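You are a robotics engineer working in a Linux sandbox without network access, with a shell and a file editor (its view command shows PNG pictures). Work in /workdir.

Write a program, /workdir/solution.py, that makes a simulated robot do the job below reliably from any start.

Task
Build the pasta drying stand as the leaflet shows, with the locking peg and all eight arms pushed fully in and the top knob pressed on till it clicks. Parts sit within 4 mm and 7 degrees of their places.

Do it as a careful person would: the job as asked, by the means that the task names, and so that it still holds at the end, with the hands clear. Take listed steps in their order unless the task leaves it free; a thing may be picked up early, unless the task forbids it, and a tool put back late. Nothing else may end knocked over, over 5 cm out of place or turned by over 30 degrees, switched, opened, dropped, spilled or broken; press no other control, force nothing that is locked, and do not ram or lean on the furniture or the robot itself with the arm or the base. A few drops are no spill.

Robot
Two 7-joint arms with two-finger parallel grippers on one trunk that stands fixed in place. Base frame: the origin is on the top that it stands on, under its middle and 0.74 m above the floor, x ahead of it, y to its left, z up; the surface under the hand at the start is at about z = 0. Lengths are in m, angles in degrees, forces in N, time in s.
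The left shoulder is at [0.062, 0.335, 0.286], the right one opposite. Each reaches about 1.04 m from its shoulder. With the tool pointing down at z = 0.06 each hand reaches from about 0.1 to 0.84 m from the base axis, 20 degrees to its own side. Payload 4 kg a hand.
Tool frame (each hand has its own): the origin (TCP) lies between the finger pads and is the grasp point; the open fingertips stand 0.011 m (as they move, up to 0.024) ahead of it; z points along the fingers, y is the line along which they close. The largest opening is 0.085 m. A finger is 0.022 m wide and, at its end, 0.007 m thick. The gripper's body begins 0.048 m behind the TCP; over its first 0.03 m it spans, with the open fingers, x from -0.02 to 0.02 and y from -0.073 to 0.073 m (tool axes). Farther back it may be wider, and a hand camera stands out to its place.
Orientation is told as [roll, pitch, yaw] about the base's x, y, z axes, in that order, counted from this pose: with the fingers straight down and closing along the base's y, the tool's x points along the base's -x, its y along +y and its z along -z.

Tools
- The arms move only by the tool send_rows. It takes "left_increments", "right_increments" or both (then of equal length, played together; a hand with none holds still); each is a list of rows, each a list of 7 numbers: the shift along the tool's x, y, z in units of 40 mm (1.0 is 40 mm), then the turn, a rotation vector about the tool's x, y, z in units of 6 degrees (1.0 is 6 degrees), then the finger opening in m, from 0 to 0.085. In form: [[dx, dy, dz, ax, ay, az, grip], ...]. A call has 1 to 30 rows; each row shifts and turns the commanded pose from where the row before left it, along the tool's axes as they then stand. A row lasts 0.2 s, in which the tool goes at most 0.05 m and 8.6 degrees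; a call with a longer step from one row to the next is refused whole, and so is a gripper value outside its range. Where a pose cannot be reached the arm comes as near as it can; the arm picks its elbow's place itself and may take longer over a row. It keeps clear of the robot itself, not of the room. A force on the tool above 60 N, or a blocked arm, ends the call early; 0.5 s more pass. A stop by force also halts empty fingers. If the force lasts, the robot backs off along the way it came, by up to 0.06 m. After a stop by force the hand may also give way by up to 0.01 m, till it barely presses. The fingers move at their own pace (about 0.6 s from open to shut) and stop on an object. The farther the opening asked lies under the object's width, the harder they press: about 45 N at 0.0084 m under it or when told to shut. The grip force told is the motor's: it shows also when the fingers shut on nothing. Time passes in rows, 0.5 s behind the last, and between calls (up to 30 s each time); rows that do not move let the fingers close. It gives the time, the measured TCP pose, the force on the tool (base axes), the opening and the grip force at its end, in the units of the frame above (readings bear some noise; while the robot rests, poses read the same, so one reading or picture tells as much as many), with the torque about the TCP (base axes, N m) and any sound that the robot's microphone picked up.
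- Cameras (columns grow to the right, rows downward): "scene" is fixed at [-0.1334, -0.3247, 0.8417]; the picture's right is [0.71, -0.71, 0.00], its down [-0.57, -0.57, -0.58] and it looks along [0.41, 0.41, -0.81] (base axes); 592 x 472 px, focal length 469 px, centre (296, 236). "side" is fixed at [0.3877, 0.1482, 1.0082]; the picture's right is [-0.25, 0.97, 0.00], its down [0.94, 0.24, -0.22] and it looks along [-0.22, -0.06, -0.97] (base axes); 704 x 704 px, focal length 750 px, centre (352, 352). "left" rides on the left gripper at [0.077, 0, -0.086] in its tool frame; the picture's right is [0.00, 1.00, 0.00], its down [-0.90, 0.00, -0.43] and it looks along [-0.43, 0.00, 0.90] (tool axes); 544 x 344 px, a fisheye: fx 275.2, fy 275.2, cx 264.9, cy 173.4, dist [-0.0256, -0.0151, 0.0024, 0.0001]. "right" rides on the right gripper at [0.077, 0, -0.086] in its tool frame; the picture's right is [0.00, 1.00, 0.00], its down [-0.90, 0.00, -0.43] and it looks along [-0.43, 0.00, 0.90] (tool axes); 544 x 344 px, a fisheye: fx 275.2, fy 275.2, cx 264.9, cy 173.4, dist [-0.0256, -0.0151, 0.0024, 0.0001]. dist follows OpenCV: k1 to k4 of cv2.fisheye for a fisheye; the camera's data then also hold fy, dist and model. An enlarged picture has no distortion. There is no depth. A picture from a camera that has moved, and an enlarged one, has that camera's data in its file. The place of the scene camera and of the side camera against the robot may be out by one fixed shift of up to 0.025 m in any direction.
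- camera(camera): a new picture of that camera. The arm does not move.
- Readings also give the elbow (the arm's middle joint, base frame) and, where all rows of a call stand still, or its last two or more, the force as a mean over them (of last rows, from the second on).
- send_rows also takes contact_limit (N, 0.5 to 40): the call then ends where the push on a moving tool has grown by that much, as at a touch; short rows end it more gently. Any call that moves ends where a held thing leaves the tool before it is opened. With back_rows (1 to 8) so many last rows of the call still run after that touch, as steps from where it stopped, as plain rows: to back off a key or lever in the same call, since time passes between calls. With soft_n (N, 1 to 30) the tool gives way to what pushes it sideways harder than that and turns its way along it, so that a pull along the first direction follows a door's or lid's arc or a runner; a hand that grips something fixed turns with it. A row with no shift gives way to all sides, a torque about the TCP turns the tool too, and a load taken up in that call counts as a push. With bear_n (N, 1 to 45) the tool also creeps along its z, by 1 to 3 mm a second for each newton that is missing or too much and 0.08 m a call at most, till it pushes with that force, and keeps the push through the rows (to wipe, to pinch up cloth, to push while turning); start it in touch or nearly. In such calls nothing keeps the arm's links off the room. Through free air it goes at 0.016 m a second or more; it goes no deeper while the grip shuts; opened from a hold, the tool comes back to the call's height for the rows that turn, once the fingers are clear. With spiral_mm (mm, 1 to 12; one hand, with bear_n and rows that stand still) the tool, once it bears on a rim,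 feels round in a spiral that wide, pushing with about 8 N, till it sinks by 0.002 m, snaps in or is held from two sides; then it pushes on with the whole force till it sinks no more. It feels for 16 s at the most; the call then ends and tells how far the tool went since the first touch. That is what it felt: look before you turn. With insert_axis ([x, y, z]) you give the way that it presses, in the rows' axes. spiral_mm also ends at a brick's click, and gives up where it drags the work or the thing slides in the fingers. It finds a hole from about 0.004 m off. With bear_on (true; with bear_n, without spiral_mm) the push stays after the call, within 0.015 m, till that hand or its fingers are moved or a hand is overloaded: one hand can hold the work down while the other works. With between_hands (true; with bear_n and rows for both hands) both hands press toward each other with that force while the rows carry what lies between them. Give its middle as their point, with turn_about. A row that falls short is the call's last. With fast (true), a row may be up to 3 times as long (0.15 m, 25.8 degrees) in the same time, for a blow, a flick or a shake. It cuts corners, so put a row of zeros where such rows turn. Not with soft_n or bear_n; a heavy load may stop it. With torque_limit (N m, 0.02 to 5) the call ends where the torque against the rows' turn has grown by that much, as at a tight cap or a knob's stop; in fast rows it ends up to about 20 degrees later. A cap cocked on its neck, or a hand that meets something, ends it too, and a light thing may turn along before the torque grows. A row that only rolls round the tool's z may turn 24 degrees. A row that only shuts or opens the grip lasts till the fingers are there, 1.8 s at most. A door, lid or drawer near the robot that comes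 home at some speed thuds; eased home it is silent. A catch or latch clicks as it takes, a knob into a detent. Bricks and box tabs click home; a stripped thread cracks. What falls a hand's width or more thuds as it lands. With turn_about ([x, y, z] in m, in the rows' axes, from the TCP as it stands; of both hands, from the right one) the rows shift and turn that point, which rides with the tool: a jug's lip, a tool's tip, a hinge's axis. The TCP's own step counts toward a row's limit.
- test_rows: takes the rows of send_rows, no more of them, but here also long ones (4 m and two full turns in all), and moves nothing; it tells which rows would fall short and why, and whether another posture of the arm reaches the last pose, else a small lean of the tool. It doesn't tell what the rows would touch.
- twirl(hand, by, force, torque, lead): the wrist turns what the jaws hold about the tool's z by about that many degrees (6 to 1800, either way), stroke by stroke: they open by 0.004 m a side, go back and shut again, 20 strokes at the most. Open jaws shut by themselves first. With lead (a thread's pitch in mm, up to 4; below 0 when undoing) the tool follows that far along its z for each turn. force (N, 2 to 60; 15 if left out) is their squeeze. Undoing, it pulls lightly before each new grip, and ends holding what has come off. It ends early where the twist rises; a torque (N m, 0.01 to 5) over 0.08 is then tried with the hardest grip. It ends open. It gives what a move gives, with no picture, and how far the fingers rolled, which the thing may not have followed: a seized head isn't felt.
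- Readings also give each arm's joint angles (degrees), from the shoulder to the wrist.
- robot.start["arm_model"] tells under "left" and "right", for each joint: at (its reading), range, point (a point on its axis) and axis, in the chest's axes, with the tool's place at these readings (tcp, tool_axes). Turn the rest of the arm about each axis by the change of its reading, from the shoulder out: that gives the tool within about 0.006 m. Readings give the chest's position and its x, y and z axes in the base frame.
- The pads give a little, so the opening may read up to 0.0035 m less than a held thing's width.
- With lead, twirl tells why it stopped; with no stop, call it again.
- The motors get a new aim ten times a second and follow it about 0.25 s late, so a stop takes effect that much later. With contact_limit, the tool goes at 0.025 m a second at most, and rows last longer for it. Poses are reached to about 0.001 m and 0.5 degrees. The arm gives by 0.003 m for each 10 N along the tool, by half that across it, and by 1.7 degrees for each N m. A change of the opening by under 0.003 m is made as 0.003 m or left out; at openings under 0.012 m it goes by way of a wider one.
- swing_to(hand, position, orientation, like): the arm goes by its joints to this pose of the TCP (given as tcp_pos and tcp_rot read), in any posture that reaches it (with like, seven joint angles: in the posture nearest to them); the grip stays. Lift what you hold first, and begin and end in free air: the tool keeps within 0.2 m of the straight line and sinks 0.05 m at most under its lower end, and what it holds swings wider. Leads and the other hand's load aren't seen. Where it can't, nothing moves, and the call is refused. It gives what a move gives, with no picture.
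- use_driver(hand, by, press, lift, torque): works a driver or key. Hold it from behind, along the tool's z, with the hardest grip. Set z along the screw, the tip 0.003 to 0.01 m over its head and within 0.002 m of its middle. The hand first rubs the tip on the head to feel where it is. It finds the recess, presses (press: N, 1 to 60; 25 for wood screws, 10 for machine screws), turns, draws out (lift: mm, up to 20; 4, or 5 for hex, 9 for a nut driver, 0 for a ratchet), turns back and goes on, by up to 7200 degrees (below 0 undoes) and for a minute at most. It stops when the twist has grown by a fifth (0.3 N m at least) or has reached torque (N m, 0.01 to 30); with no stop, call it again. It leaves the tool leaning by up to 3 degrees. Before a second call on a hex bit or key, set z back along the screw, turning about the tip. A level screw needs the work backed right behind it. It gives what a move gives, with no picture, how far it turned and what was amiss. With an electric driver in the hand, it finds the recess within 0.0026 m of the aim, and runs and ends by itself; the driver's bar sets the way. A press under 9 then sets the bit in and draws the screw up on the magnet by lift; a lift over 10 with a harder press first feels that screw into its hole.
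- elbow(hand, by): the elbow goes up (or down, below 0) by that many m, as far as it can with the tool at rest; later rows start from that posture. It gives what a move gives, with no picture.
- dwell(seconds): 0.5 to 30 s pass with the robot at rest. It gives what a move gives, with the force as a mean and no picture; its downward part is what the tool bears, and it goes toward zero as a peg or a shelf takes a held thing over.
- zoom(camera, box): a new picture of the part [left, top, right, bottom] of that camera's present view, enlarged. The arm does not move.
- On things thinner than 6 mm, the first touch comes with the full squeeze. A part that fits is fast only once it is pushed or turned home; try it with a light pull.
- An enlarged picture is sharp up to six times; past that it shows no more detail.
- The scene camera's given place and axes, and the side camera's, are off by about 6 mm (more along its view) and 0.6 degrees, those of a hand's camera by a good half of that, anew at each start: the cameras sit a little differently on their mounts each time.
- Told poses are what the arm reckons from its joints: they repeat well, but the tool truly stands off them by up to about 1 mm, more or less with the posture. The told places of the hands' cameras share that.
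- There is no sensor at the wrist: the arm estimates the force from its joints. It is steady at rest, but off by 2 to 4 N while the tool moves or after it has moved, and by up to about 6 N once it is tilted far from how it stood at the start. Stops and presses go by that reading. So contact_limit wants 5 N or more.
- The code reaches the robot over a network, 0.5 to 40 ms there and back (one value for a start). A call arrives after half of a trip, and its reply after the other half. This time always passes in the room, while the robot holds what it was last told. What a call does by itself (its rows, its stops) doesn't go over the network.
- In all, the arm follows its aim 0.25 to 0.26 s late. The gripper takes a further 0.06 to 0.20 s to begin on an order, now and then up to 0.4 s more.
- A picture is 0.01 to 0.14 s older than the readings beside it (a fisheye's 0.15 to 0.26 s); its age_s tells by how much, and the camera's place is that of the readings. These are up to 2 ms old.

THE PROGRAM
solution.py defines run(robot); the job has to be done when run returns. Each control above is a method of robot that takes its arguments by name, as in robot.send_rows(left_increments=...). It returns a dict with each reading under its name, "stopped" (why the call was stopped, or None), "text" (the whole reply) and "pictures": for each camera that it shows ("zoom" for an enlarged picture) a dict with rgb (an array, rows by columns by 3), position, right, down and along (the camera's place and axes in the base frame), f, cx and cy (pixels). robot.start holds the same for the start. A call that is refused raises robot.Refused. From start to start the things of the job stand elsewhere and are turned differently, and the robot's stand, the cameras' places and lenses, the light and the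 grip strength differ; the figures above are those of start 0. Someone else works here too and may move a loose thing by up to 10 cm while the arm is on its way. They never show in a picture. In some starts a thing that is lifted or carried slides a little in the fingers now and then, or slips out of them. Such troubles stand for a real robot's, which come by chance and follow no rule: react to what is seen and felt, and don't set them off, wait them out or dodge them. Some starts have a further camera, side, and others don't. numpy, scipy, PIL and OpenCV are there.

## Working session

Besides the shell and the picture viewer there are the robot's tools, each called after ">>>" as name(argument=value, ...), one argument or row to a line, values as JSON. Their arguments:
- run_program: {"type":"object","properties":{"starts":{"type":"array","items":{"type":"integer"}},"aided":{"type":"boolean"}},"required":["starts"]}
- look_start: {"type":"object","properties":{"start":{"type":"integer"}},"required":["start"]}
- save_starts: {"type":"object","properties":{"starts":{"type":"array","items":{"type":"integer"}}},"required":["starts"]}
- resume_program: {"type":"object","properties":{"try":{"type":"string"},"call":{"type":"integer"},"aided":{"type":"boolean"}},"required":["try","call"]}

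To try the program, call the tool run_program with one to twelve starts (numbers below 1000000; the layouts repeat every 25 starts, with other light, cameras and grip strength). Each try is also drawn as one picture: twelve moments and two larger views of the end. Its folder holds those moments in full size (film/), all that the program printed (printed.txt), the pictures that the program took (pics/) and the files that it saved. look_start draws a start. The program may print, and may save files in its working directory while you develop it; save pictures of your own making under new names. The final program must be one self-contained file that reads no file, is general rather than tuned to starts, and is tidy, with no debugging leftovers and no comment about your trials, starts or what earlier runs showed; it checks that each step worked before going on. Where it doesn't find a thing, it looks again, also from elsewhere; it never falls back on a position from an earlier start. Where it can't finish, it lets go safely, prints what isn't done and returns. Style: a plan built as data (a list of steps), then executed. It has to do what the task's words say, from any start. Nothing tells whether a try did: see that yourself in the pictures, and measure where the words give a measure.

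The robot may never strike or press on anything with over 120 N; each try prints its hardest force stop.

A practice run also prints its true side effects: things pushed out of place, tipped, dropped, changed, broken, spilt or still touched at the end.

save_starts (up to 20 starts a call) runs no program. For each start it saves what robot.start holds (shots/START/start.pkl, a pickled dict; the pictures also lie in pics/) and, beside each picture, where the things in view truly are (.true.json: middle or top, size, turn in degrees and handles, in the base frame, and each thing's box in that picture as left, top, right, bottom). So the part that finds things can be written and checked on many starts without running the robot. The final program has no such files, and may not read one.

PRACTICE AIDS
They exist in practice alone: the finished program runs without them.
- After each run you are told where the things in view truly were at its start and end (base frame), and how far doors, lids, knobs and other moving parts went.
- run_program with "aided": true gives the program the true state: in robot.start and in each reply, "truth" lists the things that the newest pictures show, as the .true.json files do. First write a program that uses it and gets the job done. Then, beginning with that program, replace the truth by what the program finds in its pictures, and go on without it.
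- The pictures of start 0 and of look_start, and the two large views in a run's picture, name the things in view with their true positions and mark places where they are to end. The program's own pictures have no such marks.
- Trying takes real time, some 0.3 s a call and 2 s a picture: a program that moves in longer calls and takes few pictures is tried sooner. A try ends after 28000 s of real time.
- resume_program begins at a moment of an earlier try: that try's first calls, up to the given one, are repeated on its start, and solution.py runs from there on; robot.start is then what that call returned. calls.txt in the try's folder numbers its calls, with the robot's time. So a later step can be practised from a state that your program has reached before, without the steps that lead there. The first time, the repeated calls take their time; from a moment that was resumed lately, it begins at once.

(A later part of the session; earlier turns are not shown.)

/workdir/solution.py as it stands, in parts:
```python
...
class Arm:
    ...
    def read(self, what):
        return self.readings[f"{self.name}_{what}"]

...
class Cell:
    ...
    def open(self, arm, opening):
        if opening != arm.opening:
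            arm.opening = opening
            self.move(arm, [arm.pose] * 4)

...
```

View /workdir/runs/042_start66/film.png

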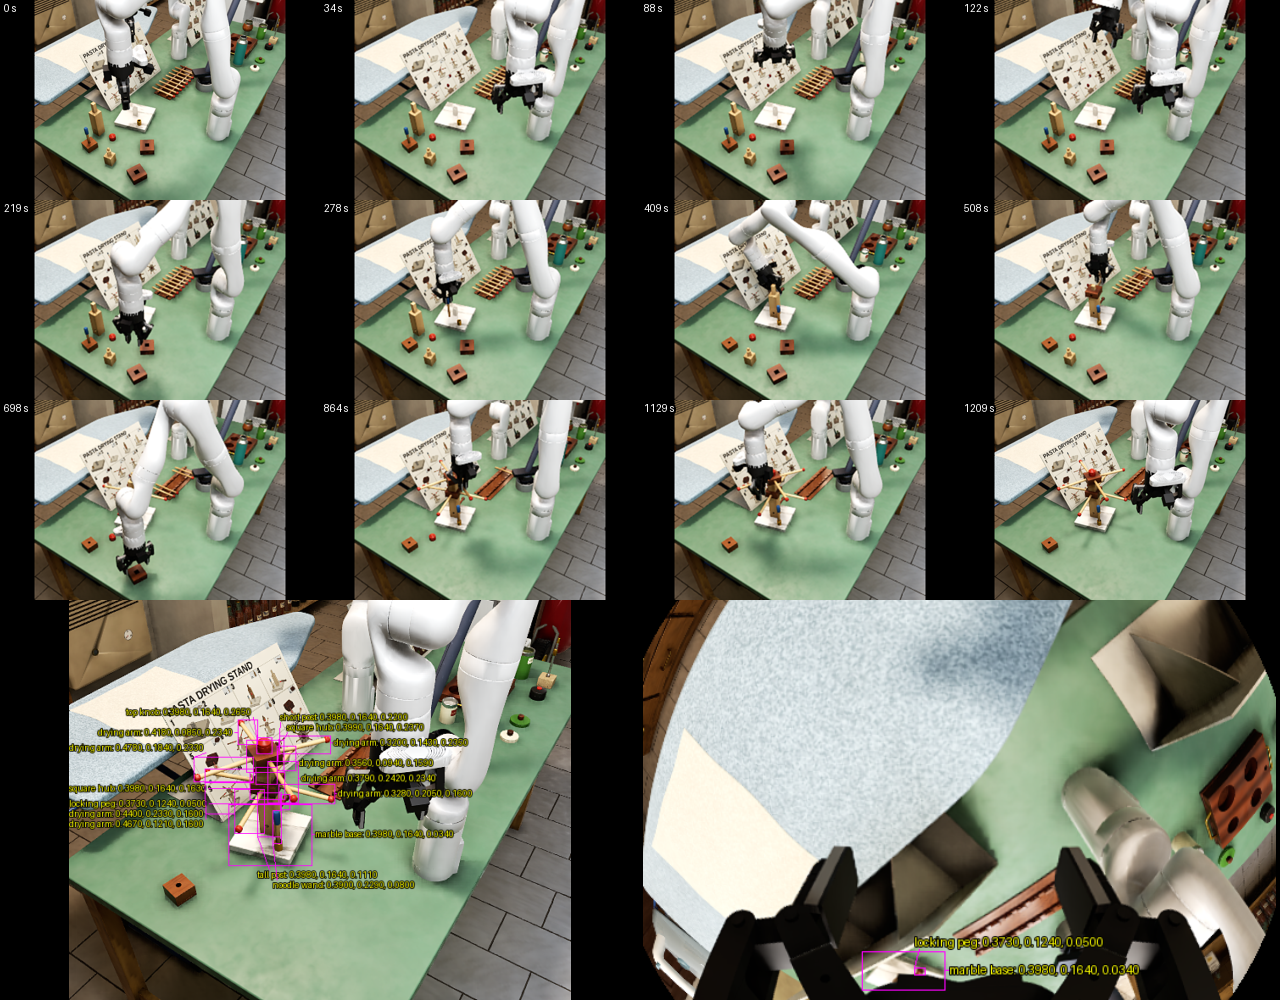

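>>> run_program(
  starts=[61,82,119,127],
)

```text
start 61: the program ran to its end; ended at 1219 s after 654 calls; force stops 0; side effects: none; picture: runs/043_start61/film.png
truly, at the start (base frame, m): marble base middle [0.317, 0.082, 0.034], turned -92.0 degrees; tall post middle [0.491, 0.174, 0.087], turned -54.0 degrees; locking peg middle [0.397, -0.455, 0.021], turned -163.0 degrees; square hub middle [0.183, 0.245, 0.014], turned -91.0 degrees; drying arm middle [0.321, -0.211, 0.021], turned -163.0 degrees; drying arm middle [0.33, -0.242, 0.021], turned -163.0 degrees; drying arm middle [0.339, -0.272, 0.021], turned -163.0 degrees; drying arm middle [0.348, -0.303, 0.021], turned -163.0 degrees; square hub middle [0.181, 0.326, 0.014], turned -76.0 degrees; drying arm middle [0.358, -0.333, 0.021], turned -163.0 degrees; drying arm middle [0.367, -0.364, 0.021], turned -163.0 degrees; drying arm middle [0.376, -0.395, 0.021], turned -163.0 degrees; drying arm middle [0.385, -0.425, 0.021], turned -163.0 degrees; short post middle [0.405, 0.252, 0.043], turned -75.0 degrees; noodle wand middle [0.496, 0.268, 0.062], turned -110.0 degrees; top knob middle [0.254, 0.217, 0.014], turned -74.0 degrees
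truly, at the end (base frame, m): marble base middle [0.317, 0.082, 0.034], turned -92.0 degrees; tall post middle [0.317, 0.082, 0.111], turned 88.0 degrees; locking peg middle [0.314, 0.035, 0.05], turned -94.0 degrees; square hub middle [0.317, 0.082, 0.237], turned 44.0 degrees; drying arm middle [0.314, 0.001, 0.16], turned -92.0 degrees; drying arm middle [0.398, 0.08, 0.16], turned -1.0 degrees; drying arm middle [0.321, 0.163, 0.16], turned 87.0 degrees; drying arm middle [0.236, 0.086, 0.16], turned 177.0 degrees; square hub middle [0.317, 0.082, 0.163], turned -2.0 degrees; drying arm middle [0.258, 0.027, 0.235], turned -137.0 degrees; drying arm middle [0.261, 0.141, 0.234], turned 133.0 degrees; drying arm middle [0.376, 0.138, 0.234], turned 43.0 degrees; drying arm middle [0.373, 0.024, 0.235], turned -46.0 degrees; short post middle [0.317, 0.082, 0.22], turned 89.0 degrees; noodle wand middle [0.279, 0.136, 0.08], turned -173.0 degrees; top knob middle [0.317, 0.082, 0.265], turned 75.0 degrees
fit the short post: the short post is not seen in the fingers
fit the short post: the short post is not seen in the fingers
the stand is built

start 82: the program ran to its end; ended at 978 s after 546 calls; force stops 0; side effects: none; picture: runs/043_start82/film.png
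truly, at the start (base frame, m): marble base middle [0.333, 0.126, 0.034], turned -122.0 degrees; tall post middle [0.39, 0.291, 0.087], turned -104.0 degrees; locking peg middle [0.289, -0.392, 0.021], turned -178.0 degrees; square hub middle [0.163, 0.207, 0.014], turned -68.0 degrees; drying arm middle [0.28, -0.136, 0.021], turned -178.0 degrees; drying arm middle [0.28, -0.168, 0.021], turned -178.0 degrees; drying arm middle [0.281, -0.2, 0.021], turned -178.0 degrees; drying arm middle [0.282, -0.232, 0.021], turned -178.0 degrees; square hub middle [0.234, 0.329, 0.014], turned -97.0 degrees; drying arm middle [0.283, -0.264, 0.021], turned -178.0 degrees; drying arm middle [0.284, -0.296, 0.021], turned -178.0 degrees; drying arm middle [0.285, -0.328, 0.021], turned -178.0 degrees; drying arm middle [0.285, -0.36, 0.021], turned -178.0 degrees; short post middle [0.333, 0.409, 0.043], turned -96.0 degrees; noodle wand middle [0.468, 0.279, 0.062], turned -108.0 degrees; top knob middle [0.303, 0.325, 0.014], turned -94.0 degrees
truly, at the end (base frame, m): marble base middle [0.333, 0.126, 0.034], turned -122.0 degrees; tall post middle [0.333, 0.126, 0.111], turned 58.0 degrees; locking peg middle [0.309, 0.085, 0.05], turned -121.0 degrees; square hub middle [0.333, 0.126, 0.163], turned 58.0 degrees; drying arm middle [0.29, 0.057, 0.16], turned -122.0 degrees; drying arm middle [0.402, 0.083, 0.159], turned -32.0 degrees; drying arm middle [0.376, 0.195, 0.16], turned 57.0 degrees; drying arm middle [0.264, 0.169, 0.161], turned 148.0 degrees; square hub middle [0.334, 0.126, 0.237], turned -77.0 degrees; drying arm middle [0.353, 0.047, 0.234], turned -76.0 degrees; drying arm middle [0.413, 0.146, 0.233], turned 14.0 degrees; drying arm middle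 [0.314, 0.205, 0.235], turned 104.0 degrees; drying arm middle [0.255, 0.108, 0.235], turned -167.0 degrees; short post middle [0.333, 0.126, 0.22], turned -121.0 degrees; noodle wand middle [0.326, 0.191, 0.08], turned 118.0 degrees; top knob middle [0.333, 0.126, 0.265], turned -124.0 degrees
the stand is built

start 119: the program ran to its end; ended at 1055 s after 572 calls; force stops 0; side effects: none; picture: runs/043_start119/film.png
truly, at the start (base frame, m): marble base middle [0.297, 0.104, 0.034], turned -80.0 degrees; tall post middle [0.44, 0.221, 0.087], turned -126.0 degrees; locking peg middle [0.307, -0.422, 0.021], turned -151.0 degrees; square hub middle [0.142, 0.173, 0.014], turned -107.0 degrees; drying arm middle [0.181, -0.199, 0.021], turned -151.0 degrees; drying arm middle [0.197, -0.227, 0.021], turned -151.0 degrees; drying arm middle [0.212, -0.255, 0.021], turned -151.0 degrees; drying arm middle [0.228, -0.283, 0.021], turned -151.0 degrees; square hub middle [0.174, 0.336, 0.014], turned -84.0 degrees; drying arm middle [0.243, -0.311, 0.021], turned -151.0 degrees; drying arm middle [0.258, -0.339, 0.021], turned -151.0 degrees; drying arm middle [0.274, -0.367, 0.021], turned -151.0 degrees; drying arm middle [0.289, -0.395, 0.021], turned -151.0 degrees; short post middle [0.302, 0.308, 0.043], turned -65.0 degrees; noodle wand middle [0.414, 0.312, 0.062], turned -79.0 degrees; top knob middle [0.237, 0.228, 0.014], turned -65.0 degrees
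truly, at the end (base frame, m): marble base middle [0.297, 0.104, 0.034], turned -80.0 degrees; tall post middle [0.297, 0.104, 0.111], turned -80.0 degrees; locking peg middle [0.303, 0.057, 0.05], turned -82.0 degrees; square hub middle [0.297, 0.104, 0.237], turned -125.0 degrees; drying arm middle [0.312, 0.024, 0.16], turned -79.0 degrees; drying arm middle [0.377, 0.117, 0.16], turned 10.0 degrees; drying arm middle [0.283, 0.184, 0.161], turned 100.0 degrees; drying arm middle [0.217, 0.089, 0.16], turned -170.0 degrees; square hub middle [0.297, 0.104, 0.163], turned 10.0 degrees; drying arm middle [0.364, 0.057, 0.233], turned -34.0 degrees; drying arm middle [0.343, 0.171, 0.235], turned 56.0 degrees; drying arm middle [0.231, 0.151, 0.234], turned 144.0 degrees; drying arm middle [0.251, 0.037, 0.235], turned -125.0 degrees; short post middle [0.297, 0.104, 0.22], turned 100.0 degrees; noodle wand middle [0.249, 0.148, 0.08], turned -35.0 degrees; top knob middle [0.297, 0.104, 0.265], turned 14.0 degrees
the stand is built

start 127: the program ran to its end; ended at 1286 s after 670 calls; force stops 0; side effects: none; picture: runs/043_start127/film.png
truly, at the start (base frame, m): marble base middle [0.259, 0.078, 0.034], turned -60.0 degrees; tall post middle [0.345, 0.241, 0.087], turned -72.0 degrees; locking peg middle [0.211, -0.414, 0.021], turned -178.0 degrees; square hub middle [0.057, 0.136, 0.014], turned -79.0 degrees; drying arm middle [0.199, -0.158, 0.021], turned -178.0 degrees; drying arm middle [0.2, -0.19, 0.021], turned -178.0 degrees; drying arm middle [0.201, -0.222, 0.021], turned -178.0 degrees; drying arm middle [0.203, -0.254, 0.021], turned -178.0 degrees; square hub middle [0.158, 0.24, 0.014], turned -94.0 degrees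; drying arm middle [0.204, -0.286, 0.021], turned -178.0 degrees; drying arm middle [0.205, -0.318, 0.021], turned -178.0 degrees; drying arm middle [0.206, -0.35, 0.021], turned -178.0 degrees; drying arm middle [0.207, -0.382, 0.021], turned -178.0 degrees; short post middle [0.307, 0.333, 0.043], turned -119.0 degrees; noodle wand middle [0.223, 0.38, 0.062], turned -113.0 degrees; top knob middle [0.244, 0.247, 0.014], turned -87.0 degrees
truly, at the end (base frame, m): marble base middle [0.259, 0.078, 0.034], turned -60.0 degrees; tall post middle [0.259, 0.078, 0.111], turned 120.0 degrees; locking peg middle [0.282, 0.035, 0.049], turned -61.0 degrees; square hub middle [0.258, 0.078, 0.237], turned 165.0 degrees; drying arm middle [0.299, 0.006, 0.159], turned -60.0 degrees; drying arm middle [0.33, 0.116, 0.16], turned 28.0 degrees; drying arm middle [0.218, 0.148, 0.16], turned 120.0 degrees; drying arm middle [0.188, 0.037, 0.16], turned -150.0 degrees; square hub middle [0.258, 0.078, 0.163], turned 29.0 degrees; drying arm middle [0.338, 0.056, 0.233], turned -16.0 degrees; drying arm middle [0.279, 0.157, 0.233], turned 76.0 degrees; drying arm middle [0.18, 0.1, 0.234], turned 164.0 degrees; drying arm middle [0.237, 0.0, 0.234], turned -105.0 degrees; short post middle [0.259, 0.078, 0.22], turned 119.0 degrees; noodle wand middle [0.198, 0.103, 0.08], turned 90.0 degrees; top knob middle [0.259, 0.078, 0.265], turned 110.0 degrees
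the stand is built
```

```bash
cd /workdir; cmp solution.py /tmp/final_v3.py && echo final_v3; cat > /tmp/judge4.py <<'EOF'
exec(open('/tmp/judge3.py').read().replace("D={\n","""D={
61:((.317,.082,-92),(.314,.035,-94),[(.314,.001,-92,160),(.398,.08,-1,160),(.321,.163,87,160),(.236,.086,177,160),(.258,.027,-137,235),(.261,.141,133,234),(.376,.138,43,234),(.373,.024,-46,235)]),
82:((.333,.126,-122),(.309,.085,-121),[(.29,.057,-122,160),(.402,.083,-32,159),(.376,.195,57,160),(.264,.169,148,161),(.353,.047,-76,234),(.413,.146,14,233),(.314,.205,104,235),(.255,.108,-167,235)]),
119:((.297,.104,-80),(.303,.057,-82),[(.312,.024,-79,160),(.377,.117,10,160),(.283,.184,100,161),(.217,.089,-170,160),(.364,.057,-34,233),(.343,.171,56,235),(.231,.151,144,234),(.251,.037,-125,235)]),
127:((.259,.078,-60),(.282,.035,-61),[(.299,.006,-60,159),(.33,.116,28,160),(.218,.148,120,160),(.188,.037,-150,160),(.338,.056,-16,233),(.279,.157,76,233),(.18,.1,164,234),(.237,0,-105,234)]),
"""))
EOF
python3 /tmp/judge4.py; grep -n "#" solution.py | grep -v "# ------" | head; cat runs/043_start61/printed.txt; ls runs/043_start61/film | head -20
```

```text
final_v3
61 peg off 1.4 mm -2 deg r 47.1 | xy [0.2 0.8 1.2 1.2 0.4 0.8 0.8 1.5] deg [ 0.  1. -1. -1.  0.  0.  0.  1.] z [-3 -3 -3 -3 -2 -3 -3 -2] 3d [3.  3.1 3.2 3.2 2.  3.1 3.1 2.5] r [81.1 81.  81.1 81.1 80.7 81.3 81.3 80.6]
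82 peg off 1.4 mm 1 deg r 47.5 | xy [0.2 0.2 0.2 0.2 1.8 2.  0.8 1.1] deg [ 0.  0. -1.  0.  1.  1.  1.  0.] z [-3 -4 -3 -2 -3 -4 -2 -2] 3d [3.  4.  3.  2.  3.5 4.5 2.1 2.3] r [81.3 81.3 81.3 81.3 81.5 82.5 81.3 80. ]
119 peg off 2.3 mm -2 deg r 47.4 | xy [0.9 1.1 0.2 0.9 0.7 0.8 0.6 0.8] deg [ 1.  0.  0.  0.  1.  1. -1.  0.] z [-3 -3 -2 -3 -4 -2 -3 -2] 3d [3.1 3.2 2.  3.1 4.1 2.1 3.1 2.1] r [81.4 81.  81.2 81.4 81.8 81.3 81.  81.3]
127 peg off 2.1 mm -1 deg r 48.8 | xy [1.8 2.7 0.5 0.9 1.2 1.2 1.2 1.1] deg [ 0. -2.  0.  0. -1.  1. -1.  0.] z [-4 -3 -3 -3 -4 -4 -3 -3] 3d [4.4 4.  3.  3.1 4.2 4.2 3.2 3.2] r [82.4 80.5 81.1 82.  82.  81.5 82.  81. ]
47 peg off 0.4 mm 0 deg r 46.9 | xy [2.6 1.6 0.7 0.8 1.6 1.  1.7 0.4] deg [2. 1. 0. 0. 1. 0. 0. 0.] z [-2 -2 -3 -3 -3 -2 -4 -2] 3d [3.3 2.5 3.1 3.1 3.4 2.2 4.3 2. ] r [81.  81.8 81.6 80.6 81.  82.1 81.8 80.7]
48 peg off 0.9 mm 1 deg r 48.2 | xy [3.1 1.2 1.  2.2 0.9 2.9 2.2 0.2] deg [ 2.  1.  0.  1.  0. -2. -1.  0.] z [-3 -2 -3 -3 -3 -4 -2 -4] 3d [4.3 2.3 3.1 3.7 3.1 4.9 3.  4. ] r [81.1 82.3 81.4 80.2 81.6 83.2 81.8 80.9]
66 peg off 0.8 mm -1 deg r 47.2 | xy [0.9 0.6 1.3 0.5 1.4 0.5 0.9 1.5] deg [ 1.  0.  0. -1.  1.  0.  0.  1.] z [-3 -3 -3 -4 -4 -3 -3 -2] 3d [3.1 3.1 3.3 4.  4.2 3.  3.1 2.5] r [81.1 80.8 81.3 81.6 82.5 81.5 80.3 80.8]
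110 peg off 0.8 mm -2 deg r 47.3 | xy [1.2 1.5 1.9 1.9 2.2 2.3 0.1 0.9] deg [ 0.  0.  0. -1.  1.  1.  0.  1.] z [-3 -3 -2 -2 -3 -2 -3 -2] 3d [3.2 3.4 2.8 2.8 3.7 3.  3.  2.2] r [81.7 82.6 81.4 80.4 80.8 82.2 81.2 80.6]
181:# Each has a pose on its part, a colour, a box round it, points of its skin with their normals,
182:# and edges(eye): points on the edges seen from an eye, with the edges' directions.
308:# A part's z runs up from the end that goes in first; x is square to its faces.
461:# What stands on the table besides the leaflet and the base, in the order in which it is sought.
462:# Things that stand together at first form a group, each with its pose in it.
554:# A colour, the middle of its tones (see View.tones) in one kind of light, and their deviations.
fit the short post: the short post is not seen in the fingers
fit the short post: the short post is not seen in the fingers
the stand is built
00_0s.png
01_39s.png
02_89s.png
03_122s.png
04_204s.png
05_282s.png
06_398s.png
07_501s.png
08_697s.png
09_867s.png
10_1127s.png
11_1219s.png
```

View /workdir/runs/043_start61/film.png

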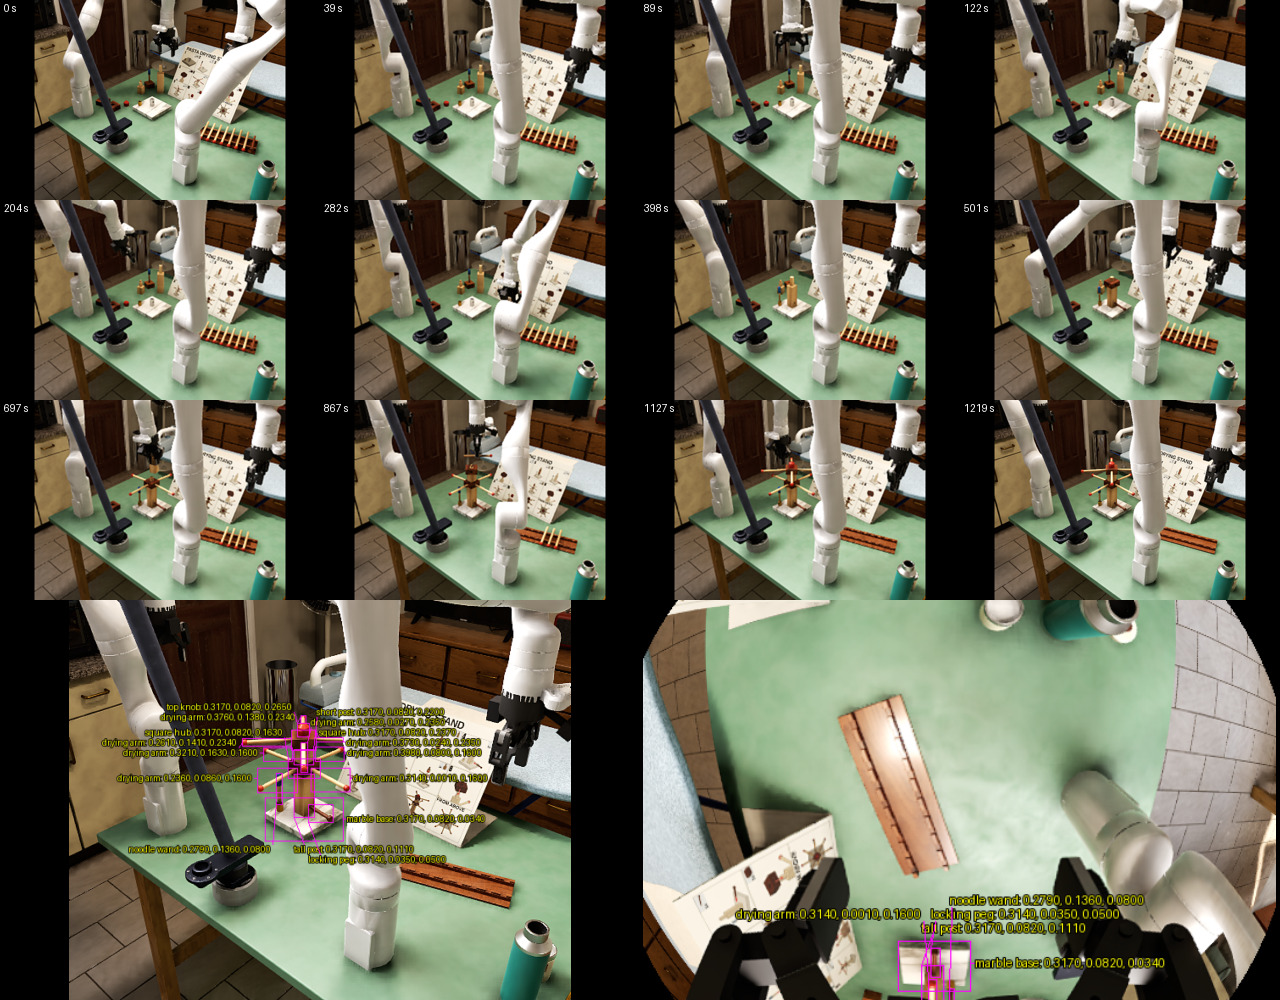

